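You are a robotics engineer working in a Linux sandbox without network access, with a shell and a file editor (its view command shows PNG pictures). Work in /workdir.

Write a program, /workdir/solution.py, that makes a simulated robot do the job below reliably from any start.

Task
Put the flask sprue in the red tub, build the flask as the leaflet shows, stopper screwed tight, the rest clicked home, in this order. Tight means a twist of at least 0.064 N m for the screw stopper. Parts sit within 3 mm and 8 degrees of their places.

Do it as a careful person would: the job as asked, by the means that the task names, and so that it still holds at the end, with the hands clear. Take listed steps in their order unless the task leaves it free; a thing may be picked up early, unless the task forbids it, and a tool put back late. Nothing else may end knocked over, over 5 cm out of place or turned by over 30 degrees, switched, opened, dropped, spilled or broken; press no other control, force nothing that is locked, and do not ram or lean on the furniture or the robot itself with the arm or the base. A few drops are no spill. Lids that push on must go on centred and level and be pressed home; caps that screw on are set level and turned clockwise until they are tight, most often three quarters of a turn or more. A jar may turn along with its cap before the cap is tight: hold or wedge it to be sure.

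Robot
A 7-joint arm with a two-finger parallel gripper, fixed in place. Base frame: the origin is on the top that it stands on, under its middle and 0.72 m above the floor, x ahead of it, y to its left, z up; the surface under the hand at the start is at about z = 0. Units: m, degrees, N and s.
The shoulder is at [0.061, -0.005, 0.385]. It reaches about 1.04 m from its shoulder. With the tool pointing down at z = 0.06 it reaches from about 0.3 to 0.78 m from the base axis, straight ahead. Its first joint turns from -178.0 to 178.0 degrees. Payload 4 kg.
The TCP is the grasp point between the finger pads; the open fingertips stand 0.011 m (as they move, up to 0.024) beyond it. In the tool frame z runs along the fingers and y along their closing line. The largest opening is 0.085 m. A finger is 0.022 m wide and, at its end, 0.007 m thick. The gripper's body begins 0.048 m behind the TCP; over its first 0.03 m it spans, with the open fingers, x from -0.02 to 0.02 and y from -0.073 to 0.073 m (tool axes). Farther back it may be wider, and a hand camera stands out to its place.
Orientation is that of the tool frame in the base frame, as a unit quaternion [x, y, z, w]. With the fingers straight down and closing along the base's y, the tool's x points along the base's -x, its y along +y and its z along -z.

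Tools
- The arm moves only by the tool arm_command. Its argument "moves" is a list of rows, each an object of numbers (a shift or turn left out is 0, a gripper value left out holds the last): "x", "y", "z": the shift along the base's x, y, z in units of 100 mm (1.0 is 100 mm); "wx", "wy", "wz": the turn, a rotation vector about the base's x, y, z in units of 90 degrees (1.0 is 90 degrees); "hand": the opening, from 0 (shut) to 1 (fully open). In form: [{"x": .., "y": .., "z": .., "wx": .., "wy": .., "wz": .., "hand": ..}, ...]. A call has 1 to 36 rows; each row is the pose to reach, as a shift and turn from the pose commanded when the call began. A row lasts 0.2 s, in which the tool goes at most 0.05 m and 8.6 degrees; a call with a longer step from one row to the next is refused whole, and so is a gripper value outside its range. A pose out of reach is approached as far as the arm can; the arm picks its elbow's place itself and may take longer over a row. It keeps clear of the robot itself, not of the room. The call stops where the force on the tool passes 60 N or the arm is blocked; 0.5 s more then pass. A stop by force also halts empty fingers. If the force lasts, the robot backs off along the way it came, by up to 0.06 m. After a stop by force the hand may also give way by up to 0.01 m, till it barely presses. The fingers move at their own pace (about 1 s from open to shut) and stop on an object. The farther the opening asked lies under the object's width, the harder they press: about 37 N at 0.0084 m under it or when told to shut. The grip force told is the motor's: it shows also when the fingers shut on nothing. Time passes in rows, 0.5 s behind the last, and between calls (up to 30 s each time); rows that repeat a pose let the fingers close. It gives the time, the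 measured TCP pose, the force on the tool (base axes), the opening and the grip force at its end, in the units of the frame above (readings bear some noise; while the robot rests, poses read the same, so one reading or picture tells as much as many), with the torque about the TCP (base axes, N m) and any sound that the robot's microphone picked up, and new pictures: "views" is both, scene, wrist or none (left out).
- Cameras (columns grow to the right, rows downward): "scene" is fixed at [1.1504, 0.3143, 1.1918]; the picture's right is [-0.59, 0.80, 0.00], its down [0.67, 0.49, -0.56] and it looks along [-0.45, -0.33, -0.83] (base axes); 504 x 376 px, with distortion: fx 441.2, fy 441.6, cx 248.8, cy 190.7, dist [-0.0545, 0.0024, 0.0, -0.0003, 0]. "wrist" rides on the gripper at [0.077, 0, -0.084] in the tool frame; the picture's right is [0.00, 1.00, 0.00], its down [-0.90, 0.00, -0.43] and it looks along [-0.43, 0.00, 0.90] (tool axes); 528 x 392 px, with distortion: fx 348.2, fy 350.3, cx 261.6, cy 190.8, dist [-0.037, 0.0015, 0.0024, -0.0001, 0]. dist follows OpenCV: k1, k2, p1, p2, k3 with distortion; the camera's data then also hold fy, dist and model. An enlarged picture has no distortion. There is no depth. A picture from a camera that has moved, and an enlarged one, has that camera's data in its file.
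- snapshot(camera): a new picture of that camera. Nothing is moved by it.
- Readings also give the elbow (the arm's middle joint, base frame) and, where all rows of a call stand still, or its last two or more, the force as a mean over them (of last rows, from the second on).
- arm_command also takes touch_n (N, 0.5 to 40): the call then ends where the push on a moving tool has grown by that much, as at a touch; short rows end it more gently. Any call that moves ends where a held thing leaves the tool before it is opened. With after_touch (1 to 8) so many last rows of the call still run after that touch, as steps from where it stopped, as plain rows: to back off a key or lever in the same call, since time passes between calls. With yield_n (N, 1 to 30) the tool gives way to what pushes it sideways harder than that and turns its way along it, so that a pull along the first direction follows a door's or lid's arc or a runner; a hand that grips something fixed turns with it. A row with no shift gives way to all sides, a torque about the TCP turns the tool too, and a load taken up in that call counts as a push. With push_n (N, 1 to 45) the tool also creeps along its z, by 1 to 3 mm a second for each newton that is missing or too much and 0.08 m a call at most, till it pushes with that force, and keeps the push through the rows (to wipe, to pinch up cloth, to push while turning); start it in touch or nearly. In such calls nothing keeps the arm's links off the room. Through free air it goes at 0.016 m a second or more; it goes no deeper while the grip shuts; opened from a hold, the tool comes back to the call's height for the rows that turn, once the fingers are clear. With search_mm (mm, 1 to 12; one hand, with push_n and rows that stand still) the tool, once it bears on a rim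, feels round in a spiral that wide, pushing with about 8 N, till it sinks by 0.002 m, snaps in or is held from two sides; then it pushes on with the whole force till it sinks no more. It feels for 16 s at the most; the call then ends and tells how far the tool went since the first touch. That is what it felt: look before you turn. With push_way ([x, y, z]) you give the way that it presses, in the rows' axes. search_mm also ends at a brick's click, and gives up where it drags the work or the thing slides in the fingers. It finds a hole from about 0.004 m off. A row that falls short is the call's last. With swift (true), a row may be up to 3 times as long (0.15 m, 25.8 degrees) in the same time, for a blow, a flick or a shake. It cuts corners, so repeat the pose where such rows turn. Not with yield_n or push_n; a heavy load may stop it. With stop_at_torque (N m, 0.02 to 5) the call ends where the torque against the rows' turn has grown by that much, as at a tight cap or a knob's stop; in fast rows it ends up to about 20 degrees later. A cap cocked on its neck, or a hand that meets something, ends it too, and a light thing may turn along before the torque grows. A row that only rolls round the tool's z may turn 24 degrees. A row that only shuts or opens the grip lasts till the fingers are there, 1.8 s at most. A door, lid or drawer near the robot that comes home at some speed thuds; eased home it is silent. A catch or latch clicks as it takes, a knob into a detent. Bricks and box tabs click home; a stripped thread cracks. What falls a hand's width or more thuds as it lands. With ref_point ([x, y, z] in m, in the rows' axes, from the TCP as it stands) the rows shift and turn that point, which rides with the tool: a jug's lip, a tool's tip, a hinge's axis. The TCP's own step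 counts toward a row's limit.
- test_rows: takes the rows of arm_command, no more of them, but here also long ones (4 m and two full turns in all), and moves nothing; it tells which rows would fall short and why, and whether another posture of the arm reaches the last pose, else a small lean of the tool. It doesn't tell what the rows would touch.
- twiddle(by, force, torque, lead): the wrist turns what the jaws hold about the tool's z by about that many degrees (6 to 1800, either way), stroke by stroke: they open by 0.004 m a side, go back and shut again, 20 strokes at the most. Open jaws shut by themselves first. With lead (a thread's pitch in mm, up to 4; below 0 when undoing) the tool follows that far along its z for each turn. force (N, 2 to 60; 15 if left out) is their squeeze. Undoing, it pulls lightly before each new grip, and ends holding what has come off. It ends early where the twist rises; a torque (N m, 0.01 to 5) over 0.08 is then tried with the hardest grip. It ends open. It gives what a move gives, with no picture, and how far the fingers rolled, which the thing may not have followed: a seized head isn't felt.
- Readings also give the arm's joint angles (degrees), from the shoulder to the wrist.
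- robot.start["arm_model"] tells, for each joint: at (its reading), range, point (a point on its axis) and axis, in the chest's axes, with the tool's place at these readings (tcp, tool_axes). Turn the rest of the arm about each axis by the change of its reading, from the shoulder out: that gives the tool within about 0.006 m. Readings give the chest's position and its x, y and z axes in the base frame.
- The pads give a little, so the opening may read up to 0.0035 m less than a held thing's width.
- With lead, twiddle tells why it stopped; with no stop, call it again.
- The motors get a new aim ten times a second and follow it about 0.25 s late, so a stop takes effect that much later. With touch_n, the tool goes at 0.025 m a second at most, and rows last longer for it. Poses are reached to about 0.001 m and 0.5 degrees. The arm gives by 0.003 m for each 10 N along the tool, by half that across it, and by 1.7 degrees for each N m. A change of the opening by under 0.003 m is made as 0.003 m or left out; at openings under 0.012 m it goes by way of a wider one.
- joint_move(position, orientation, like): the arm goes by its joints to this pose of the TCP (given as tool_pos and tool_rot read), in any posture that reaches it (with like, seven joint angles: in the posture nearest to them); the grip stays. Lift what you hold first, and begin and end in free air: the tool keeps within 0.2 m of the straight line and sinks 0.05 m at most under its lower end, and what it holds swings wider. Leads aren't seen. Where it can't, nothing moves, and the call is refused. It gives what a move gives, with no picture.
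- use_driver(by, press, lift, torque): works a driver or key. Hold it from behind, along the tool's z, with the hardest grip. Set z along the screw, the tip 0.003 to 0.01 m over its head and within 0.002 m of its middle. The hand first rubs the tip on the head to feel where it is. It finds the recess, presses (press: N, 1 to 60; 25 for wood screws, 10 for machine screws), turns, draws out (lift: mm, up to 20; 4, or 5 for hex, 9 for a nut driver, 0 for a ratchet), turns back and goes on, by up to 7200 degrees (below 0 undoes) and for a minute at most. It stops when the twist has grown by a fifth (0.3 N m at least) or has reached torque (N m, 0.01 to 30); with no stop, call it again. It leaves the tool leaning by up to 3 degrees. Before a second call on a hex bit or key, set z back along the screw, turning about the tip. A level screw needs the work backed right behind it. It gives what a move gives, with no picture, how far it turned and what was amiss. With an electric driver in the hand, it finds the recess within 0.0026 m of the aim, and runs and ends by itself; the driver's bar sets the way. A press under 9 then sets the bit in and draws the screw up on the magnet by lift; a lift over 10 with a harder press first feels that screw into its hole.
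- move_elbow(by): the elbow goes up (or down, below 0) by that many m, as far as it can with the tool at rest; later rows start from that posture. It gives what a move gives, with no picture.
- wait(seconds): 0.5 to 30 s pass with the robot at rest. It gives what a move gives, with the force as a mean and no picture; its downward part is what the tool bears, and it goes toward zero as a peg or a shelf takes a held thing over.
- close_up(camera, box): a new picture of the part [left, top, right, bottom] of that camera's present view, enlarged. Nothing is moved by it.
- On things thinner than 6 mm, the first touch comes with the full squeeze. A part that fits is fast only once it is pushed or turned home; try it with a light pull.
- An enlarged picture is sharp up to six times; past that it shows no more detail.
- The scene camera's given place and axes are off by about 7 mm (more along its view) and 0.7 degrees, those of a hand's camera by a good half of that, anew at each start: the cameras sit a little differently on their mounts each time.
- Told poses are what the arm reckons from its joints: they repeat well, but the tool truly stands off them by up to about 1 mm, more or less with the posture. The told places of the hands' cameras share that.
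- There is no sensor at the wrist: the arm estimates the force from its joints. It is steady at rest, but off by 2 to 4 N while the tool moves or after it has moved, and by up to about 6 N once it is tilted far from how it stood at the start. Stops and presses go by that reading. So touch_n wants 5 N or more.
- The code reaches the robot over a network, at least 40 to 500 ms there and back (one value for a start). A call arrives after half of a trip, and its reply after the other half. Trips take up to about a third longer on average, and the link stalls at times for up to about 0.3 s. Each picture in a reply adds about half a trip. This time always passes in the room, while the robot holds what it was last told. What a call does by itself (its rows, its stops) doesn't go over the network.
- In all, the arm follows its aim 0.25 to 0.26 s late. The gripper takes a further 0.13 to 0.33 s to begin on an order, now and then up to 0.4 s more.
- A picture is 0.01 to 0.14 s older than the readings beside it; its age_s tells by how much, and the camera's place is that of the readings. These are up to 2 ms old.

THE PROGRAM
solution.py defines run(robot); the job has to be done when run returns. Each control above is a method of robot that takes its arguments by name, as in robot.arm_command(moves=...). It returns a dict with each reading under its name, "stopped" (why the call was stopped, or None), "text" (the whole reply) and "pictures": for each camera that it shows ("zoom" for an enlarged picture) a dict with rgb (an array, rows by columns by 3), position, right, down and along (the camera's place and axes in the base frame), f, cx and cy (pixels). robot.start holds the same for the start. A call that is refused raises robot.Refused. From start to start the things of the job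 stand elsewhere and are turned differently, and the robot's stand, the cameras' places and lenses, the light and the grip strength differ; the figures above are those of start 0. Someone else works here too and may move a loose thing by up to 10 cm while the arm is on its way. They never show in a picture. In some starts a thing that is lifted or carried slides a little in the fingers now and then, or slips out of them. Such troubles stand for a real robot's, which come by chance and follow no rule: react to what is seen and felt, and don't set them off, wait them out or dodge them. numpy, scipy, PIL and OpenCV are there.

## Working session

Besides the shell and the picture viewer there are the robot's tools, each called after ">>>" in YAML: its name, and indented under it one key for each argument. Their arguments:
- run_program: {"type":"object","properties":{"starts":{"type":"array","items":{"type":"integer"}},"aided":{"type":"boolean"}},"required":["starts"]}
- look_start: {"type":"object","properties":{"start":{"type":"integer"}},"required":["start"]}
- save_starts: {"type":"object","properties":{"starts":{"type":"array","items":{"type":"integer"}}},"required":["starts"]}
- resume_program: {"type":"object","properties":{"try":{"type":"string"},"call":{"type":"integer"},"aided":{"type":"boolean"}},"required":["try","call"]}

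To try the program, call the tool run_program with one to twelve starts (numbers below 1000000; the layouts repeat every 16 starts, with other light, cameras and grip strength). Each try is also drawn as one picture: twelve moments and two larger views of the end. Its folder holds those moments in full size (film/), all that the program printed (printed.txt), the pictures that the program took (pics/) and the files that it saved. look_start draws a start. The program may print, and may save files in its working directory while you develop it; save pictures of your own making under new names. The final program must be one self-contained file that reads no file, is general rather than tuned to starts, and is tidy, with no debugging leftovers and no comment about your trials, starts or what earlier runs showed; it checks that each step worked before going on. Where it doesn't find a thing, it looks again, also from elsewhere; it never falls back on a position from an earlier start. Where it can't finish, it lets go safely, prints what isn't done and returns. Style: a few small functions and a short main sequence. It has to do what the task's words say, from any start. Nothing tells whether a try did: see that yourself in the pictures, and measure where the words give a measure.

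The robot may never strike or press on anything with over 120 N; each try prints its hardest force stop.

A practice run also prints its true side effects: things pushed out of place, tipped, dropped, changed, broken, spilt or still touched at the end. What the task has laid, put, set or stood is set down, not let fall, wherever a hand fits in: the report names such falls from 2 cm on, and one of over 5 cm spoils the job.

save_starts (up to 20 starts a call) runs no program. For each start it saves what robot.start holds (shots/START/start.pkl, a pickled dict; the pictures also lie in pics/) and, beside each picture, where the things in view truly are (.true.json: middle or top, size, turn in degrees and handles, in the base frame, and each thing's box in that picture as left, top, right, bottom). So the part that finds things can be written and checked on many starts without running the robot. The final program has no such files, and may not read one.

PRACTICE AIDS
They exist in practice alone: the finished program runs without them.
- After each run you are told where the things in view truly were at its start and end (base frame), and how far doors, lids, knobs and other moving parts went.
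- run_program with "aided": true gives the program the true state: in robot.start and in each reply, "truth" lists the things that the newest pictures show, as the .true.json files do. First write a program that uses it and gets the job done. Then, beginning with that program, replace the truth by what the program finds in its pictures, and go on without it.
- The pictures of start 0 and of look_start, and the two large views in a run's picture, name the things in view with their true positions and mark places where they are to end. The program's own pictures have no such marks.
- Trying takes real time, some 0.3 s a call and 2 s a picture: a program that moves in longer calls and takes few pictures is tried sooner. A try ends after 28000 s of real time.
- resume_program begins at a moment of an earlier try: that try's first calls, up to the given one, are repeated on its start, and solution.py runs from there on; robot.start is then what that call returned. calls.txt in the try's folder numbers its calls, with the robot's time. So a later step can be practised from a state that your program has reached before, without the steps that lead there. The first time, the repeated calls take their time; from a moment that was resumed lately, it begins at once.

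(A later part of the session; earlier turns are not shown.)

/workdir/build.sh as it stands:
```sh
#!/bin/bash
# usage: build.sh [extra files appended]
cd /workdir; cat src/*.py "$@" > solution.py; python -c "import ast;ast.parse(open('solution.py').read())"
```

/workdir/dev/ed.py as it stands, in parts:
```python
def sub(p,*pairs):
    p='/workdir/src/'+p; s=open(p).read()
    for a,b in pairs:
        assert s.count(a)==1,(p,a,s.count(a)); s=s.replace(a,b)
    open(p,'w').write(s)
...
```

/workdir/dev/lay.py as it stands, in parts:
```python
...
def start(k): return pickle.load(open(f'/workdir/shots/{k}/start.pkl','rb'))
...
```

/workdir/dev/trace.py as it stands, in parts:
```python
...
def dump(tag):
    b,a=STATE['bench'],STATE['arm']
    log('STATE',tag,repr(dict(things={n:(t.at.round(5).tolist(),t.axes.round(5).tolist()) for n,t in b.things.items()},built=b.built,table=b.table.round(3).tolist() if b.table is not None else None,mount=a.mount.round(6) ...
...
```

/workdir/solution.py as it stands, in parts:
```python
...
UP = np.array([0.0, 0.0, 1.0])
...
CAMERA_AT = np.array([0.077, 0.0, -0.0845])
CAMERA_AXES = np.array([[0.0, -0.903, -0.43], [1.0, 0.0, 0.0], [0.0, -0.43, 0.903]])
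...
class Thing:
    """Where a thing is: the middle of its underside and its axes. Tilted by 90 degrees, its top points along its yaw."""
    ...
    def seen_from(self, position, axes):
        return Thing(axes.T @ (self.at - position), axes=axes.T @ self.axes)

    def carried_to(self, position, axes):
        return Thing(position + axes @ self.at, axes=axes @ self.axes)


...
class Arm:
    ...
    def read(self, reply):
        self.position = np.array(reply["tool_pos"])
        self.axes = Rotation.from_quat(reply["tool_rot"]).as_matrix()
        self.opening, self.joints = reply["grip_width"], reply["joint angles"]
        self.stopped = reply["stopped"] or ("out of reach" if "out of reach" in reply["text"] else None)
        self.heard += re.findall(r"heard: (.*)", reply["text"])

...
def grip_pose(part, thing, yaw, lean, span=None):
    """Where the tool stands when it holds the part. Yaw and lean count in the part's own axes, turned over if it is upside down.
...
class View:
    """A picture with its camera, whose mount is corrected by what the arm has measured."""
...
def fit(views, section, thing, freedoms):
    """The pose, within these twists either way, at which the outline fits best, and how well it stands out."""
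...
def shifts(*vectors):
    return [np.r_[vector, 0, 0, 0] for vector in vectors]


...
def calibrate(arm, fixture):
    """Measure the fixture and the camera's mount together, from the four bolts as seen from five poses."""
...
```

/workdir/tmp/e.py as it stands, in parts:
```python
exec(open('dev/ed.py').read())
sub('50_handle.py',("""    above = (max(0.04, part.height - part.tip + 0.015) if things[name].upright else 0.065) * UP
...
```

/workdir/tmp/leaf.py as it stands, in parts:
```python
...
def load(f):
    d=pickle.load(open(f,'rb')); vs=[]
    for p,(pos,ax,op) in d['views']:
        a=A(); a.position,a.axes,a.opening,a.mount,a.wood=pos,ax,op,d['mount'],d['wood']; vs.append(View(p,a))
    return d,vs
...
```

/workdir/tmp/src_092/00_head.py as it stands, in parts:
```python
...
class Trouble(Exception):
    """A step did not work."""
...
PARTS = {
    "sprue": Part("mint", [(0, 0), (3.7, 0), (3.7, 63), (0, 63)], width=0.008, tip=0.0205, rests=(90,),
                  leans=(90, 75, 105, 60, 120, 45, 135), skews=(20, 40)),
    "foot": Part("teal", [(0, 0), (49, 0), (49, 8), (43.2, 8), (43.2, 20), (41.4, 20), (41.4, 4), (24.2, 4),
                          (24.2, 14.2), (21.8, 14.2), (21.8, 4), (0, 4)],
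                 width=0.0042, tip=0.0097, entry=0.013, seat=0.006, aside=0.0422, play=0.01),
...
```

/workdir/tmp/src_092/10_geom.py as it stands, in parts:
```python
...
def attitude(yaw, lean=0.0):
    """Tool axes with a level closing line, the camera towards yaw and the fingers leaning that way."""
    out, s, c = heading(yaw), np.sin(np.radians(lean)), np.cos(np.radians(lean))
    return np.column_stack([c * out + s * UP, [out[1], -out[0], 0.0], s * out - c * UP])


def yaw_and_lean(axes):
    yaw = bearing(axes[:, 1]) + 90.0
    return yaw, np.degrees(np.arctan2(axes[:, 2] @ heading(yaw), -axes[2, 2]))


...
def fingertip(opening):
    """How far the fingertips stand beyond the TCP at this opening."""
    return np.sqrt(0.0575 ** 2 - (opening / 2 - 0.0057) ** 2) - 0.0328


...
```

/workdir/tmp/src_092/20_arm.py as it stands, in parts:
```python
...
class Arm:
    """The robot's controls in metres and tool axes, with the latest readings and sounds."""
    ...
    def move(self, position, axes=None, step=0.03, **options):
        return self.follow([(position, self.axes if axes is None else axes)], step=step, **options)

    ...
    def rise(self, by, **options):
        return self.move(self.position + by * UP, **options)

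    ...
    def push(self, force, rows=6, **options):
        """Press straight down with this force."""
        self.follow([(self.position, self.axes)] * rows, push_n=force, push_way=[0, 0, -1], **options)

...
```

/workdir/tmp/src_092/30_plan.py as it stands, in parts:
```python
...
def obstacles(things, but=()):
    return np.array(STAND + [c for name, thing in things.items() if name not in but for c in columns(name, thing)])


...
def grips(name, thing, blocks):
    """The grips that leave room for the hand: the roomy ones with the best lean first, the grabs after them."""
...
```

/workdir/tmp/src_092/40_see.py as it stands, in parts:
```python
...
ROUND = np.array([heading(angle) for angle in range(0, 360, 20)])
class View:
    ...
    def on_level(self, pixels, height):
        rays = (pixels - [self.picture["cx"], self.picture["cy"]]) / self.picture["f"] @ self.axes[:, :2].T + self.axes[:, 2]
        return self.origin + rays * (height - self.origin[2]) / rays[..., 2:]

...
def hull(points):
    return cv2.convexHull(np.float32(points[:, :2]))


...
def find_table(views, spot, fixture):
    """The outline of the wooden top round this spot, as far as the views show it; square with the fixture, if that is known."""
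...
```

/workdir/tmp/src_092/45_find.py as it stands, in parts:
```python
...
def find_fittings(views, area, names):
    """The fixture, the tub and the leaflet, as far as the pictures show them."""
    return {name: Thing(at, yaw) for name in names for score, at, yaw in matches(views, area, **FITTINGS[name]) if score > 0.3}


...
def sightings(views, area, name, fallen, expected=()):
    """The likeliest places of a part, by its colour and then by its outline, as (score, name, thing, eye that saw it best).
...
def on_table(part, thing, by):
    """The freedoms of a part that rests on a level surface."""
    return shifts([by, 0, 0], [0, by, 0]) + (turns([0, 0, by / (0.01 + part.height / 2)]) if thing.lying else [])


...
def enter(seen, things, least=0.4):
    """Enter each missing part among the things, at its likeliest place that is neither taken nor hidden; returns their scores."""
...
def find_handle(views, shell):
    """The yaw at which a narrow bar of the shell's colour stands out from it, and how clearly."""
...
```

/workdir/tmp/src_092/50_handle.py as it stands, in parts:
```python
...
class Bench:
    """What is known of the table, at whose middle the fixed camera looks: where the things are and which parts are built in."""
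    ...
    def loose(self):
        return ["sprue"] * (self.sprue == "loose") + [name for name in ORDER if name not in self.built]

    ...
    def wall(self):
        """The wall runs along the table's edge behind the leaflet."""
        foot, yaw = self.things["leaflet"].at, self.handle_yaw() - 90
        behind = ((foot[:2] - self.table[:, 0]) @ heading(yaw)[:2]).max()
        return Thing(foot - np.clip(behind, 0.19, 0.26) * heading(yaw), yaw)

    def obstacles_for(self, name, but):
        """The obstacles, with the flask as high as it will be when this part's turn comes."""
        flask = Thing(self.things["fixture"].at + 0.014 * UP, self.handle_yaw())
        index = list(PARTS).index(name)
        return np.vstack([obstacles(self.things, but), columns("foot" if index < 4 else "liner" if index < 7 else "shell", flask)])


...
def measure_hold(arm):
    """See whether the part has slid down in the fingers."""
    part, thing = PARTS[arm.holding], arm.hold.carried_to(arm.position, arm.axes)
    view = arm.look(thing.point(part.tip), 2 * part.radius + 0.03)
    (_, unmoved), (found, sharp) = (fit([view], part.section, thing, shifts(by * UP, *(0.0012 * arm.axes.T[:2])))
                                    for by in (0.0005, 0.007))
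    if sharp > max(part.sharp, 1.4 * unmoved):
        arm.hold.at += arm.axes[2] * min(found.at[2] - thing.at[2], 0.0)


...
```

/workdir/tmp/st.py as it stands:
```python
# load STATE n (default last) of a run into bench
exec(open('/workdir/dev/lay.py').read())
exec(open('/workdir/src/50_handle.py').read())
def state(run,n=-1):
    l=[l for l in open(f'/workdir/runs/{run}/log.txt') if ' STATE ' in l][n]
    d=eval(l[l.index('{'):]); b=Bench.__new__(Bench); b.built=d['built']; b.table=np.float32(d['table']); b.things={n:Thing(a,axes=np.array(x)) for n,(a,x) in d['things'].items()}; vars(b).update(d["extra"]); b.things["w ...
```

View /workdir/tmp/m2.png

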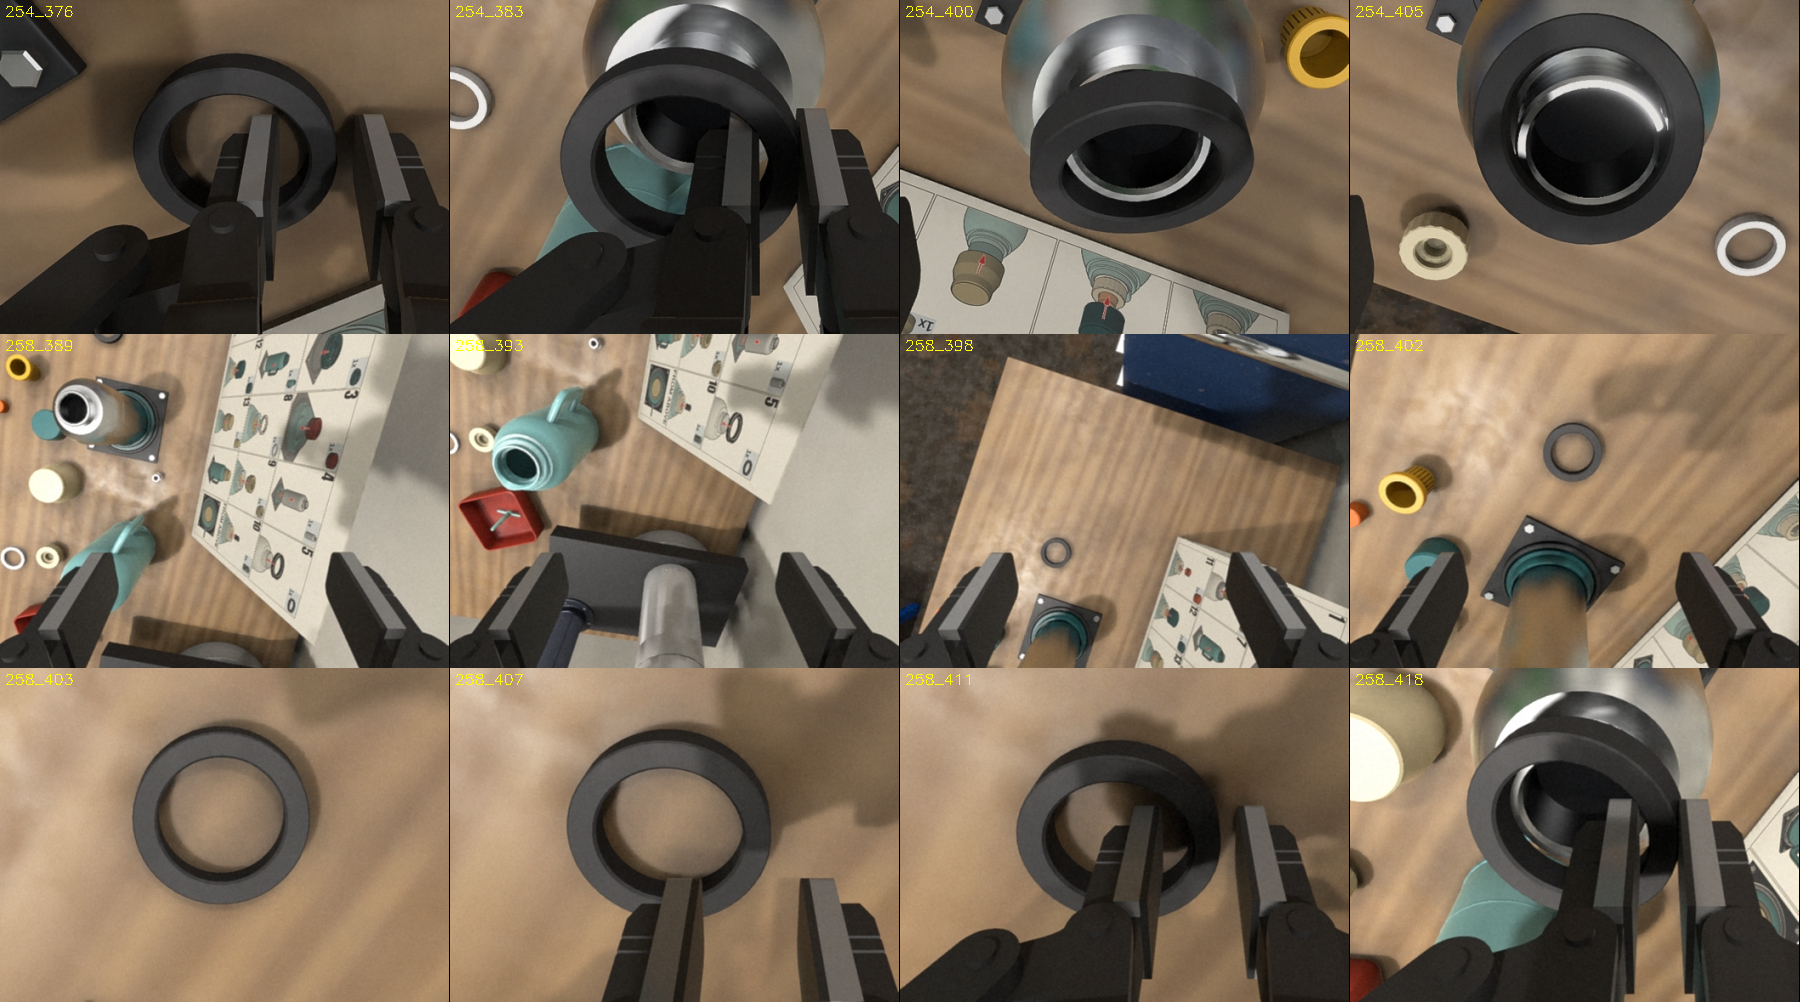

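View /workdir/tmp/m.png

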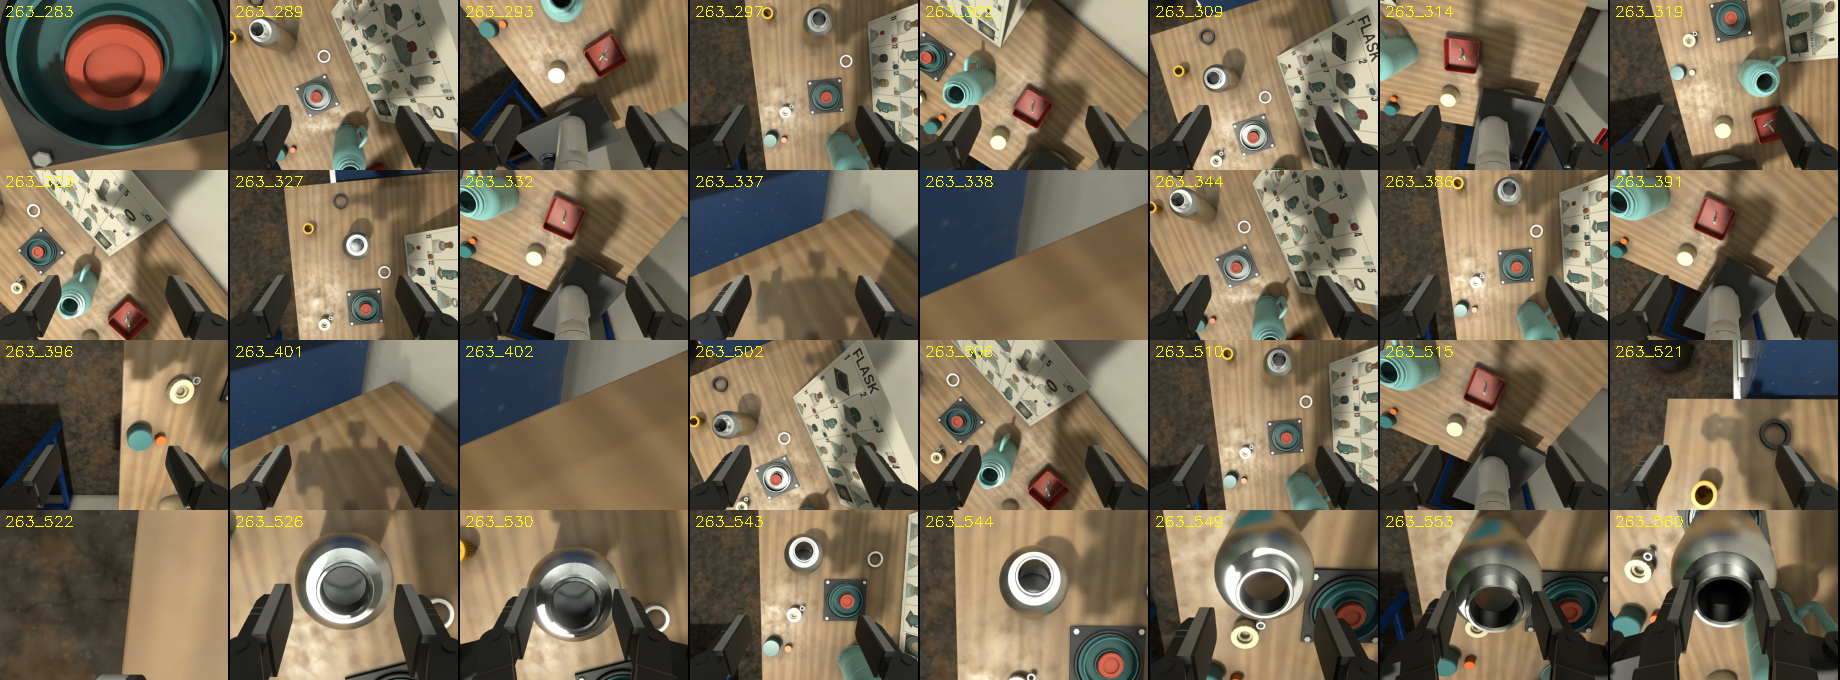

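```bash
cd /workdir && cat tmp/d240.py | head -50; cat > tmp/p254.py <<'EOF'


def run(robot):
    robot.start['pictures']={'wrist':None}
    arm=Arm(robot)
    def st(tag):
        r=robot.snapshot(camera='wrist')
        print(tag,np.round(arm.position*1e3,1),round(yaw_and_lean(arm.axes)[0]),arm.opening,[(t['name'][-6:], t['centre'], t['tilt']) for t in r['truth'] if any(k in t['name'] for k in('collar','liner'))],arm.heard,arm.stopped)
    st('at')
    print([t for t in robot.snapshot(camera='wrist')['truth'] if 'collar' in t['name']])
EOF
./build.sh tmp/p254.py
```

```text
exec(open('/workdir/tmp/st.py').read())
import json,glob,os,sys
from PIL import Image
class A: pass
def statedict(run,n=-1):
    l=[l for l in open(f'/workdir/runs/{run}/log.txt') if ' STATE ' in l][n]
    return l[:l.index('{')],eval(l[l.index('{'):])
def loadview(run,num,d,opening=0.085):
    j=json.load(open(f'/workdir/runs/{run}/pics/{num:03d}_zoom.json'))
    p={k:(np.array(v) if isinstance(v,list) else v) for k,v in j.items()}
    p['rgb']=np.array(Image.open(f'/workdir/runs/{run}/pics/{num:03d}_zoom.png').convert('RGB'))
    a=A(); cam=np.column_stack([p[k] for k in('right','down','along')]); cam=Rotation.from_matrix(cam).as_matrix()
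    a.axes=Rotation.from_matrix(cam@CAMERA_AXES.T).as_matrix(); a.position=p['position']-a.axes@CAMERA_AT; a.opening=opening; a.wood=np.array(d['wood'],np.float32); a.mount=np.array(d['mount'])
    v=View(p,a); v.arm=a; return v
def show(t): return '%s t%.0f y%.0f'%(np.round(t.at*1e3,1),np.degrees(np.arccos(np.clip(t.axes[2,2],-1,1))),t.yaw)
```

>>> resume_program:
  try: "092_start254"
  call: 383
  aided: true

```text
start 254: the program ran to its end; ended at 683 s after 2 calls; force stops 0; side effects: fl collar is still touched; picture: runs/093_start254/film.png
truly, at the start (base frame, m): flask sprue middle [0.391, 0.331, 0.048], turned -175.0 degrees; red tub top [0.225, 0.253, 0.004], turned 176.0 degrees; flask foot middle [0.735, 0.391, 0.01], turned -123.0 degrees; liner cushion middle [0.557, 0.354, 0.01], turned 143.0 degrees; steel liner middle [0.892, 0.376, 0.085], turned 126.0 degrees; rubber collar middle [0.683, 0.159, 0.005], turned 163.0 degrees; tea strainer middle [0.704, 0.269, 0.019], turned -112.0 degrees; stopper spring middle [0.711, 0.485, 0.01], turned -89.0 degrees; inner cup middle [0.321, 0.394, 0.015], turned -62.0 degrees; small flask shell middle [0.386, 0.211, 0.04], turned -175.0 degrees; neck gasket middle [0.422, 0.37, 0.004], turned 159.0 degrees; screw stopper middle [0.607, 0.448, 0.013], turned 52.0 degrees; pouring button middle [0.368, 0.459, 0.008], turned 91.0 degrees; flask cup middle [0.193, 0.423, 0.026], turned 81.0 degrees; leaflet middle [0.595, -0.005, 0.133], turned -179.0 degrees
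truly, at the end (base frame, m): flask sprue middle [0.224, 0.252, 0.036], turned 59.0 degrees; red tub top [0.225, 0.253, 0.004], turned 176.0 degrees; flask foot middle [0.6, 0.259, 0.016], turned -129.0 degrees; steel liner middle [0.599, 0.259, 0.107], turned 126.0 degrees; rubber collar middle [0.599, 0.258, 0.21], turned 132.0 degrees; tea strainer middle [0.704, 0.269, 0.019], turned -112.0 degrees; stopper spring middle [0.711, 0.485, 0.01], turned -89.0 degrees; inner cup middle [0.321, 0.394, 0.015], turned -62.0 degrees; small flask shell middle [0.424, 0.223, 0.098], turned -15.0 degrees; neck gasket middle [0.422, 0.37, 0.004], turned 159.0 degrees; screw stopper middle [0.607, 0.448, 0.013], turned 52.0 degrees; pouring button middle [0.368, 0.459, 0.008], turned 91.0 degrees; flask cup middle [0.193, 0.423, 0.026], turned 81.0 degrees; leaflet middle [0.595, -0.005, 0.133], turned -179.0 degrees; red tub middle [0.225, 0.253, 0.023], turned 176.0 degrees
at [610.4 239.  225.8] 30 0.0097 [('ushion', [0.6, 0.259, 0.02], 0), (' liner', [0.599, 0.259, 0.107], 0), ('collar', [0.599, 0.258, 0.21], 0)] [] None
[{'name': 'rubber collar', 'centre': [0.599, 0.258, 0.21], 'size': [0.054, 0.054, 0.01], 'yaw': 132.0, 'tilt': 0, 'foot_top_z': [0.205, 0.215]}]
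```

```bash
cd /workdir; cat > tmp/p254.py <<'EOF'


def run(robot):
    robot.start['pictures']={'wrist':None}
    arm=Arm(robot)
    def st(tag):
        r=robot.snapshot(camera='wrist')
        print(tag,np.round(arm.position*1e3,1),round(yaw_and_lean(arm.axes)[0]),arm.opening,[(t['name'][-6:], t['centre'], t['tilt'], t['foot_top_z']) for t in r['truth'] if any(k in t['name'] for k in('collar','liner')) and 'cush' not in t['name']],arm.heard,arm.stopped)
    st('at')
    part=PARTS['collar']; reach=part.height+fingertip(part.press); y0=yaw_and_lean(arm.axes)[0]
    for by in (60,120,0):
        arm.move(np.array([0.5995,0.259,0.245+0.01]),attitude(y0+by-60*(by>60)*3))
        arm.rise(part.seat-0.006+reach-arm.position[2],step=0.003,touch_n=6); st('touch')
        if arm.position[2]-reach>part.seat+0.003:
            arm.push(8,rows=3,search_mm=3); st('searched')
        arm.push(8,rows=8); st('pushed'); arm.push(2,rows=3)
        arm.rise(0.03); st('up')
EOF
./build.sh tmp/p254.py
```

```text
(no output)
```

>>> resume_program:
  try: "092_start254"
  call: 396
  aided: true

```text
start 254: the program ran to its end; ended at 763 s after 29 calls; force stops 0; side effects: none; picture: runs/094_start254/film.png
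truly, at the start (base frame, m): flask sprue middle [0.391, 0.331, 0.048], turned -175.0 degrees; red tub top [0.225, 0.253, 0.004], turned 176.0 degrees; flask foot middle [0.735, 0.391, 0.01], turned -123.0 degrees; liner cushion middle [0.557, 0.354, 0.01], turned 143.0 degrees; steel liner middle [0.892, 0.376, 0.085], turned 126.0 degrees; rubber collar middle [0.683, 0.159, 0.005], turned 163.0 degrees; tea strainer middle [0.704, 0.269, 0.019], turned -112.0 degrees; stopper spring middle [0.711, 0.485, 0.01], turned -89.0 degrees; inner cup middle [0.321, 0.394, 0.015], turned -62.0 degrees; small flask shell middle [0.386, 0.211, 0.04], turned -175.0 degrees; neck gasket middle [0.422, 0.37, 0.004], turned 159.0 degrees; screw stopper middle [0.607, 0.448, 0.013], turned 52.0 degrees; pouring button middle [0.368, 0.459, 0.008], turned 91.0 degrees; flask cup middle [0.193, 0.423, 0.026], turned 81.0 degrees; leaflet middle [0.595, -0.005, 0.133], turned -179.0 degrees
truly, at the end (base frame, m): flask sprue middle [0.224, 0.252, 0.036], turned 59.0 degrees; red tub top [0.225, 0.253, 0.004], turned 176.0 degrees; flask foot middle [0.6, 0.26, 0.016], turned -129.0 degrees; steel liner middle [0.601, 0.26, 0.107], turned 127.0 degrees; rubber collar middle [0.604, 0.254, 0.192], turned 135.0 degrees; tea strainer middle [0.704, 0.269, 0.019], turned -112.0 degrees; stopper spring middle [0.711, 0.485, 0.01], turned -89.0 degrees; inner cup middle [0.321, 0.394, 0.015], turned -62.0 degrees; small flask shell middle [0.424, 0.223, 0.098], turned -15.0 degrees; neck gasket middle [0.422, 0.37, 0.004], turned 159.0 degrees; screw stopper middle [0.607, 0.448, 0.013], turned 52.0 degrees; pouring button middle [0.368, 0.459, 0.008], turned 91.0 degrees; flask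 cup middle [0.193, 0.423, 0.026], turned 81.0 degrees; leaflet middle [0.595, -0.005, 0.133], turned -179.0 degrees; red tub middle [0.225, 0.253, 0.023], turned 176.0 degrees
at [601.9 258.  251.2] 30 0.0416 [(' liner', [0.6, 0.259, 0.107], 0, [0.023, 0.192]), ('collar', [0.604, 0.254, 0.192], 24, [0.176, 0.209])] [] None
touch [599.5 259.2 219.9] 90 0.0416 [(' liner', [0.6, 0.259, 0.107], 0, [0.023, 0.192]), ('collar', [0.604, 0.255, 0.192], 24, [0.176, 0.209])] [] stopped in row 15: the force on the tool changed by as much as was asked; the commanded pose now lies on the row's line, as far along as the tool got
searched [601.2 260.8 211.3] 90 0.0416 [(' liner', [0.601, 0.255, 0.108], 2, [0.021, 0.194]), ('collar', [0.614, 0.255, 0.202], 52, [0.173, 0.231])] [] stopped in row 3: it sank and bears again, or is held from two sides; the commanded pose is now the measured one
pushed [603.6 261.9 210.2] 90 0.042 [(' liner', [0.602, 0.256, 0.107], 2, [0.021, 0.194]), ('collar', [0.617, 0.256, 0.201], 53, [0.172, 0.231])] [] None
up [600.5 260.4 239. ] 90 0.0416 [(' liner', [0.6, 0.258, 0.107], 0, [0.023, 0.192]), ('collar', [0.606, 0.257, 0.193], 24, [0.173, 0.213])] [] None
touch [599.9 259.3 225.1] -30 0.042 [(' liner', [0.6, 0.258, 0.107], 0, [0.022, 0.192]), ('collar', [0.608, 0.256, 0.194], 18, [0.177, 0.21])] [] stopped in row 13: the force on the tool changed by as much as was asked; the commanded pose now lies on the row's line, as far along as the tool got
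searched [597.7 260.3 224. ] -31 0.0425 [(' liner', [0.6, 0.26, 0.107], 1, [0.022, 0.192]), ('collar', [0.606, 0.257, 0.193], 16, [0.179, 0.208])] [] None
pushed [598.2 260.6 223.9] -30 0.0425 [(' liner', [0.601, 0.26, 0.107], 1, [0.022, 0.192]), ('collar', [0.607, 0.258, 0.193], 15, [0.179, 0.208])] [] None
up [597.4 259.4 252.3] -30 0.0416 [(' liner', [0.601, 0.259, 0.107], 0, [0.023, 0.192]), ('collar', [0.607, 0.256, 0.192], 25, [0.173, 0.212])] [] None
touch [599.3 258.9 212.9] 30 0.0416 [(' liner', [0.604, 0.26, 0.108], 2, [0.022, 0.194]), ('collar', [0.608, 0.254, 0.198], 35, [0.172, 0.224])] [] stopped in row 17: the force on the tool changed by as much as was asked; the commanded pose now lies on the row's line, as far along as the tool got
pushed [600.8 259.2 211.6] 30 0.042 [(' liner', [0.605, 0.261, 0.107], 2, [0.021, 0.194]), ('collar', [0.61, 0.254, 0.197], 35, [0.171, 0.223])] [] None
up [599.3 259.4 239.4] 30 0.0416 [(' liner', [0.601, 0.26, 0.107], 0, [0.023, 0.192]), ('collar', [0.604, 0.254, 0.192], 25, [0.173, 0.211])] [] None
```

```bash
cd /workdir && ./build.sh && cat > tmp/hold.py <<'EOF'
import json,glob,os,sys
from PIL import Image
exec(open('/workdir/solution.py').read())
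class A: pass
def pics(R): return sorted(glob.glob(R+'/pics/*_zoom.json'),key=lambda f:int(os.path.basename(f).split('_')[0]))
def pose(f):
    j=json.load(open(f)); p={k:(np.array(v) if isinstance(v,list) else v) for k,v in j.items()}
    cam=Rotation.from_matrix(np.column_stack([p[k] for k in('right','down','along')])).as_matrix()
    axes=Rotation.from_matrix(cam@CAMERA_AXES.T).as_matrix()
    return p,p['position']-axes@CAMERA_AT,axes
def view(f,a):
    p,a.position,a.axes=pose(f); p['rgb']=np.array(Image.open(f[:-5]+'.png').convert('RGB')); return View(p,a)
def setup(R):
    global travel
    fs=pics(R); a=A(); a.wood=None; a.mount=np.zeros(6); a.opening=0.085
    view(fs[0],a)
    k=next(i for i,f in enumerate(fs) if abs(pose(f)[1][2]-0.2)<0.005)
    it=iter(fs[k-2:k+4]); a.look=lambda *x: view(next(it),a); travel=lambda *x: None
    fx=calibrate(a,Thing(pose(fs[k])[1]*[1,1,0]))
    return fs,a,fx
if __name__=='__main__':
  for R in [r for g in sys.argv[1:] for r in sorted(glob.glob('/workdir/runs/'+g))]:
    try: fs,a,fx=setup(R)
    except Exception as e: print(R,'x',e); continue
    out=[]
    for f in fs[17:]:
        p,pos,axes=pose(f)
        for name in ('foot','collar','gasket'):
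            part=PARTS[name]
            if abs(pos[2]-(part.entry+0.008+part.tip+fingertip(part.width)))<0.0015 and abs(np.linalg.norm((pos-fx.at)[:2])-part.aside)<0.005 and axes[2,2]<-0.99:
                a.opening=part.width; v=view(f,a)
                hold=Thing(np.zeros(3)).seen_from(*grip_pose(part,Thing(np.zeros(3)),0,0)); thing=hold.carried_to(a.position,a.axes)
                (_,un),(fo,sh)=(fit([v],part.section,thing,shifts(by*UP,*(0.0012*a.axes.T[:2]))) for by in (0.0005,0.007))
                out.append('%s#%s %+.1f %.2f/%.2f%s'%(name,os.path.basename(f)[:3],(fo.at[2]-thing.at[2])*1e3,sh,un,' !!' if sh>max(part.sharp,1.4*un) else ''))
    print(os.path.basename(R),' | '.join(out),flush=True)
EOF
(OMP_NUM_THREADS=1 timeout 280 python3 tmp/hold.py '092_*' '074_*' > tmp/h1.txt &  OMP_NUM_THREADS=1 timeout 280 python3 tmp/hold.py '085_*' '077_*' > tmp/h2.txt; wait); cat tmp/h1.txt tmp/h2.txt
```

```text
092_start254 foot#299 -0.1 0.29/0.29 | collar#430 +5.8 0.42/0.16 !!
092_start255 foot#193 +1.4 0.29/0.30 | collar#328 -1.8 0.35/0.33 | gasket#478 +0.6 0.28/0.33
092_start256 foot#191 -0.0 0.29/0.28 | collar#372 -0.4 0.32/0.32 | gasket#522 -0.0 0.33/0.32
092_start257 foot#295 -0.2 0.28/0.28 | collar#449 -0.8 0.35/0.35 | gasket#577 -1.8 0.28/0.27
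092_start258 foot#262 +0.0 0.26/0.26 | collar#466 -8.3 0.18/0.10 !! | gasket#591 -6.2 0.15/0.34
092_start259 foot#185 -0.2 0.27/0.27 | collar#294 -0.9 0.34/0.35 | gasket#509 -5.5 0.16/0.32
092_start260 foot#195 +0.0 0.30/0.30 | collar#356 -0.1 0.39/0.39 | gasket#486 -1.1 0.30/0.35
092_start261 foot#301 +0.7 0.28/0.28 | collar#473 -0.4 0.38/0.38 | gasket#595 -0.0 0.34/0.34
092_start262 foot#176 -1.4 0.26/0.26 | collar#358 -0.1 0.30/0.30 | gasket#509 +0.5 0.31/0.31
092_start263 foot#264 -1.2 0.29/0.28 | collar#666 -0.6 0.27/0.27 | gasket#888 -9.3 0.18/0.30
092_start264 foot#191 +0.4 0.25/0.25 | collar#349 -0.3 0.31/0.31 | gasket#500 +0.6 0.25/0.31
092_start265 foot#266 +0.4 0.29/0.29 | collar#447 -0.1 0.43/0.43 | gasket#573 -5.8 0.10/0.36
074_start148 foot#195 -0.1 0.29/0.29 | collar#357 -0.3 0.36/0.36 | gasket#587 +0.6 0.28/0.33
074_start149 foot#196 -0.3 0.32/0.32 | collar#451 -0.7 0.38/0.38 | gasket#576 -0.7 0.36/0.35
074_start150 foot#172 +1.4 0.29/0.31 | collar#430 -0.3 0.41/0.41 | gasket#650 -5.6 0.16/0.31
074_start151 foot#193 -0.2 0.31/0.31 | collar#351 -0.2 0.39/0.39 | gasket#505 -0.2 0.35/0.35
074_start152 foot#186 +0.1 0.30/0.31 | collar#342 +0.3 0.37/0.36 | gasket#493 +0.3 0.32/0.33
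074_start153 foot#192 +1.4 0.26/0.26 | collar#376 -0.1 0.35/0.35 | gasket#503 +0.5 0.33/0.33
074_start154 foot#189 -0.0 0.30/0.30 | collar#373 -0.7 0.39/0.39 | gasket#503 -5.9 0.11/0.31
074_start155 foot#180 +1.2 0.28/0.30 | collar#335 -0.6 0.41/0.41 | gasket#487 +0.0 0.33/0.33
/workdir/runs/074_start156 x 
074_start157 foot#159 -0.2 0.29/0.29 | gasket#512 -8.7 0.14/0.32
074_start158 foot#221 -0.0 0.24/0.24 | gasket#482 -5.7 0.19/0.33
/workdir/runs/074_start159 x the fixture's bolts were not seen
085_start242 foot#194 +1.5 0.27/0.28 | collar#354 -0.7 0.40/0.40 | gasket#541 -4.1 0.22/0.34
085_start243 foot#200 -0.8 0.31/0.31 | collar#308 -0.4 0.41/0.41 | gasket#518 -7.5 0.15/0.30
085_start244 foot#195 +0.1 0.30/0.30 | collar#354 -0.1 0.34/0.34 | gasket#481 -7.6 0.12/0.30
085_start245 foot#201 +0.1 0.30/0.30 | collar#377 -0.3 0.37/0.37 | gasket#502 -1.2 0.34/0.35
085_start246 foot#171 +1.5 0.26/0.29 | collar#353 +0.0 0.39/0.39 | gasket#505 -4.7 0.14/0.32
085_start247 foot#192 +0.5 0.28/0.27 | collar#352 -0.6 0.39/0.39 | gasket#509 -0.0 0.33/0.33
085_start248 foot#196 -0.1 0.25/0.25 | collar#424 -0.8 0.32/0.32 | gasket#574 +0.6 0.28/0.30
085_start249 foot#288 -0.3 0.29/0.29 | collar#543 +0.1 0.35/0.35 | gasket#670 -4.1 0.15/0.32
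085_start250 foot#193 +0.3 0.29/0.29 | collar#377 +0.7 0.33/0.33 | gasket#504 -5.6 0.16/0.32
085_start251 foot#212 -0.1 0.29/0.29 | collar#366 -0.2 0.33/0.33 | gasket#651 +0.6 0.22/0.30
085_start252 foot#200 -0.2 0.29/0.29 | collar#355 -0.8 0.34/0.34 | gasket#506 +0.6 0.31/0.34
085_start253 foot#269 -0.2 0.29/0.29 | collar#402 -0.8 0.36/0.36 | gasket#612 -5.8 0.10/0.31
077_start230 foot#166 -0.1 0.29/0.29 | collar#347 -0.2 0.34/0.33 | gasket#496 -7.2 0.15/0.31
077_start231 foot#196 -2.1 0.28/0.23 | collar#360 -0.2 0.39/0.39 | gasket#613 -5.8 0.13/0.33
077_start232 foot#187 -0.5 0.25/0.26 | collar#342 -1.4 0.31/0.31 | gasket#494 +1.0 0.26/0.27
077_start233 foot#202 -0.2 0.27/0.27
077_start234 foot#188 +1.2 0.28/0.30 | collar#369 -0.2 0.38/0.38 | gasket#498 -0.1 0.35/0.35
077_start235 foot#236 -0.2 0.27/0.27 | collar#389 -0.3 0.34/0.34 | gasket#539 -9.1 0.17/0.30
077_start236 foot#198 +0.1 0.26/0.26 | collar#502 -0.7 0.33/0.33 | gasket#647 +0.6 0.30/0.35
077_start237 foot#167 +0.1 0.31/0.31 | collar#304 -0.9 0.41/0.41 | gasket#453 -0.2 0.33/0.33
077_start238 foot#220 -1.8 0.25/0.24 | collar#519 +0.2 0.37/0.37 | gasket#646 -5.9 0.18/0.34
077_start239 foot#192 -2.9 0.25/0.17 !! | collar#327 -0.7 0.36/0.36 | gasket#555 -0.6 0.35/0.35
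077_start240 foot#181 -1.2 0.31/0.30 | collar#365 -0.6 0.39/0.39 | gasket#515 -0.1 0.34/0.34
077_start241 foot#379 -0.2 0.26/0.27 | collar#533 -0.1 0.33/0.33 | gasket#670 -0.0 0.32/0.34
```

```bash
cd /workdir && python3 - <<'EOF'
exec(open('dev/ed.py').read())
sub('50_handle.py',
('''    """See whether the part has slid down in the fingers."""
''','''    """See whether the part has slid in the fingers. A ring that has slid up would be let go too high to land level."""
'''),
('''    if sharp > max(part.sharp, 1.4 * unmoved):
        arm.hold.at += arm.axes[2] * min(found.at[2] - thing.at[2], 0.0)
''','''    slid = found.at[2] - thing.at[2] if sharp > max(part.sharp, 1.4 * unmoved) else 0.0
    if part.aside and slid > 0.003:
        raise Trouble(f"the {arm.holding} has slid up in the fingers")
    arm.hold.at += arm.axes[2] * min(slid, 0.0)
'''))
EOF
./build.sh
cat > tmp/d263.py <<'EOF'
__name__='x'
exec(open('/workdir/tmp/hold.py').read())
R='/workdir/runs/092_start263'
fs,a,fx=setup(R); cl=[int(l.split()[0]) for l in open(R+'/calls.txt') if 'close_up' in l]
def vs(lo,hi): return [view(f,a) for f,c in zip(fs,cl) if lo<=c<=hi]
first=[v for v in vs(0,75) if v.origin[2]>0.49 and v.picture['f']<420]
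b=Bench.__new__(Bench); b.middle=np.array([0.5,-0.15,0]); b.table=find_table(first,b.middle,fx); b.things={'fixture':fx}
b.things.update(find_fittings(first,b.table,['tub','leaflet'])); b.things['wall']=b.wall(); b.built=['foot','cushion']; b.sprue='in the tub'; b.may_lie={'shell','sprue'}
print(b.table.reshape(-1,2).round(3))
b.things['foot']=Thing(fx.at+0.006*UP); b.things['cushion']=Thing(fx.at+0.01*UP)
V=vs(289,332); print(len(V))
seen=[s for n in b.loose() for s in sightings(V,b.table,n,n in b.may_lie)]
sc=enter(seen,b.things); b.things['shell']=Thing(b.things['shell'].at,find_handle(V,b.things['shell'])[0])
for n,t in b.things.items(): print(n,t.at.round(3),round(t.yaw),t.upright,round(sc.get(n,0),2))
for s in seen:
    if s[1] in('collar','spring','liner'): print(s[1],round(s[0],2),s[2].at.round(3))
for index,name in enumerate(b.loose()):
    t=b.things[name]; g=grips(name,t,b.obstacles_for(name,but=b.loose()[:index+1])); print(name,[np.round(x,4).tolist() for x in g[:2]],len(grips(name,t,obstacles(b.things,but=[name]))))
import pickle; pickle.dump({k:(v.at,v.axes) for k,v in b.things.items()}|{'table':b.table},open('/workdir/tmp/d263.pkl','wb'))
EOF
timeout 200 python3 tmp/d263.py
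```

```text
[[ 1.058  0.108]
 [-0.136  0.109]
 [-0.136 -0.534]
 [ 1.058 -0.535]]
10
fixture [ 0.6  -0.14  0.  ] 0 True 0
tub [ 0.212 -0.209  0.   ] 5 True 0
leaflet [ 0.64  -0.305  0.   ] 90 True 0
wall [ 0.64  -0.534  0.   ] 90 True 0
foot [ 0.6   -0.14   0.006] 0 True 0
cushion [ 0.6  -0.14  0.01] 0 True 0
cup [ 0.238 -0.038  0.   ] 0 True 1.32
gasket [ 0.72 -0.22  0.  ] 0 True 1.3
collar [ 0.989 -0.088  0.   ] 0 True 1.25
liner [ 0.821 -0.116  0.   ] 0 True 1.24
inner cup [0.465 0.074 0.   ] 0 True 1.24
button [0.456 0.027 0.   ] 0 True 1.14
stopper [0.562 0.011 0.   ] 0 True 1.02
strainer [0.897 0.03  0.   ] 0 True 0.95
shell [ 0.412 -0.175  0.   ] -60 True 0.91
spring [ 1.054 -0.406  0.   ] 0 True 0.76
liner 1.24 [ 0.821 -0.116  0.   ]
liner 0.47 [ 0.881 -0.473  0.   ]
liner 0.44 [ 0.11  -0.505  0.   ]
collar 1.25 [ 0.989 -0.088  0.   ]
collar 0.41 [0.943 0.135 0.   ]
collar 0.41 [1.003 0.133 0.   ]
spring 0.41 [0.547 0.128 0.   ]
spring 0.76 [ 1.054 -0.406  0.   ]
spring 0.73 [ 1.005 -0.088  0.   ]
liner [[0.0179, 345.0, 20.0], [0.0166, 120.0, -20.0]] 10
collar [[0.0172, 0.0, 50.0], [0.016, 345.0, 60.0]] 2
strainer [[0.0179, 0.0, 30.0], [0.0165, 150.0, -30.0]] 7
shell [[0.0177, 60.0, 0.0], [0.0177, 60.0, -10.0]] 13
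gasket [[0.018, 345.0, 0.0], [0.0179, 345.0, 10.0]] 12
stopper [[0.018, 0.0, 0.0], [0.018, 0.0, -10.0]] 12
spring [] 0
button [[0.0141, 75.0, 0.0], [0.0131, 255.0, -10.0]] 11
inner cup [[0.018, 15.0, 0.0], [0.018, 15.0, -10.0]] 12
cup [[0.0179, 345.0, -20.0], [0.018, 345.0, -30.0]] 6
```

```bash
cd /workdir && cat > tmp/looks.py <<'EOF'
# close looks (wide + zoom from the same pose) in plain runs: scores of every part at the zoom's centre
__name__='x'
exec(open('/workdir/tmp/hold.py').read())
def detail(v,name,spot):
    part=PARTS[name]; best=None
    for sc,_,th,_ in sightings([v],hull(spot+0.03*ROUND),name,False):
        sh=fit([v],part.section,th,on_table(part,th,0.001))[1]
        if best is None or sc>best[0]: best=(sc,sh,th)
    return best
for R in [r for g in sys.argv[1:] for r in sorted(glob.glob('/workdir/runs/'+g))]:
    try: fs,a,fx=setup(R)
    except Exception as e: continue
    cl=[int(l.split()[0]) for l in open(R+'/calls.txt') if 'close_up' in l]
    for i in range(1,len(fs)):
        p,pos,axes=pose(fs[i]); q,pos0,_=pose(fs[i-1])
        if np.linalg.norm(pos-pos0)<0.0005 and q['f']<420 and p['f']>600:
            a.opening=0.085; v=view(fs[i],a); h,w=v.rgb.shape[:2]
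            spot=v.on_level(np.array([w/2,h/2]),0.01); d=np.linalg.norm(v.origin-spot); size=h/p['f']*d
            if abs(size-0.07)<0.012 or '263' in R:
                r={n:detail(v,n,spot*[1,1,0]) for n in ('spring','button')}
                print(os.path.basename(R),cl[i],spot.round(3),'size %.3f'%size,' '.join('%s %.2f sharp %.2f'%(n,x[0],x[1]) for n,x in r.items() if x),flush=True)
EOF
(OMP_NUM_THREADS=1 timeout 200 python3 tmp/looks.py '092_*' '074_*' > tmp/h1.txt &  OMP_NUM_THREADS=1 timeout 200 python3 tmp/looks.py '085_*' '077_*' > tmp/h2.txt; wait); cat tmp/h1.txt tmp/h2.txt | grep -E "spring (0\.[5-9]|1\.)"
```

```text
092_start254 545 [0.702 0.482 0.01 ] size 0.070 spring 1.91 sharp 0.52
092_start258 716 [0.391 0.162 0.01 ] size 0.070 spring 1.67 sharp 0.43
092_start263 143 [1.039 0.104 0.01 ] size 0.073 spring 0.84 sharp 0.13
092_start263 402 [ 1.037 -0.443  0.01 ] size 0.070 spring 0.71 sharp 0.08 button 0.25 sharp 0.06
092_start263 462 [ 1.036 -0.44   0.01 ] size 0.070 spring 0.73 sharp 0.10 button 0.26 sharp 0.06
092_start263 599 [ 0.705 -0.029  0.01 ] size 0.105 spring 1.02 sharp 0.21
092_start263 666 [ 0.699 -0.046  0.01 ] size 0.093 spring 0.69 sharp 0.08
092_start263 1043 [ 0.57  -0.015  0.01 ] size 0.071 spring 1.71 sharp 0.42
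092_start263 1165 [ 0.351 -0.075  0.01 ] size 0.130 spring 0.58 sharp 0.06
074_start148 738 [ 0.399 -0.134  0.01 ] size 0.075 spring 1.23 sharp 0.20 button 1.32 sharp 0.58
074_start157 653 [ 0.432 -0.106  0.01 ] size 0.072 spring 1.82 sharp 0.44
074_start157 705 [ 0.538 -0.031  0.01 ] size 0.073 spring 0.72 sharp 0.11 button 1.65 sharp 0.58
074_start158 625 [0.581 0.395 0.01 ] size 0.071 spring 1.79 sharp 0.43
085_start242 665 [0.388 0.18  0.01 ] size 0.074 spring 1.79 sharp 0.46
085_start244 665 [ 0.42  -0.138  0.01 ] size 0.074 spring 1.30 sharp 0.20 button 1.30 sharp 0.58
085_start252 646 [0.281 0.518 0.01 ] size 0.073 spring 1.68 sharp 0.38
085_start253 635 [ 0.544 -0.053  0.01 ] size 0.073 spring 1.28 sharp 0.21 button 1.42 sharp 0.57
085_start253 683 [ 0.167 -0.029  0.01 ] size 0.072 spring 1.54 sharp 0.35
085_start253 693 [ 0.544 -0.054  0.01 ] size 0.073 spring 1.28 sharp 0.21 button 1.35 sharp 0.57
085_start253 779 [ 0.544 -0.054  0.01 ] size 0.072 spring 1.28 sharp 0.19 button 1.39 sharp 0.57
085_start253 808 [ 0.544 -0.054  0.01 ] size 0.073 spring 1.29 sharp 0.21 button 1.38 sharp 0.57
085_start253 836 [ 0.166 -0.029  0.01 ] size 0.072 spring 1.60 sharp 0.36
085_start253 846 [ 0.544 -0.054  0.01 ] size 0.073 spring 1.29 sharp 0.21 button 1.34 sharp 0.57
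085_start253 937 [ 0.543 -0.054  0.01 ] size 0.073 spring 1.29 sharp 0.21 button 1.35 sharp 0.57
085_start253 967 [ 0.543 -0.054  0.01 ] size 0.073 spring 1.28 sharp 0.21 button 1.38 sharp 0.57
085_start253 995 [ 0.167 -0.029  0.01 ] size 0.072 spring 1.54 sharp 0.35
085_start253 1005 [ 0.545 -0.054  0.01 ] size 0.073 spring 1.27 sharp 0.21 button 1.35 sharp 0.57
085_start253 1094 [ 0.544 -0.055  0.01 ] size 0.073 spring 1.28 sharp 0.21 button 1.37 sharp 0.57
085_start253 1124 [ 0.544 -0.054  0.01 ] size 0.073 spring 1.27 sharp 0.21 button 1.39 sharp 0.57
085_start253 1153 [ 0.167 -0.029  0.01 ] size 0.072 spring 1.55 sharp 0.36
085_start253 1163 [ 0.544 -0.053  0.01 ] size 0.072 spring 1.27 sharp 0.21 button 1.39 sharp 0.57
077_start236 782 [0.28  0.521 0.01 ] size 0.075 spring 1.70 sharp 0.39
077_start237 596 [ 0.414 -0.089  0.01 ] size 0.071 spring 1.60 sharp 0.43
077_start238 795 [0.587 0.387 0.01 ] size 0.074 spring 1.73 sharp 0.44
```

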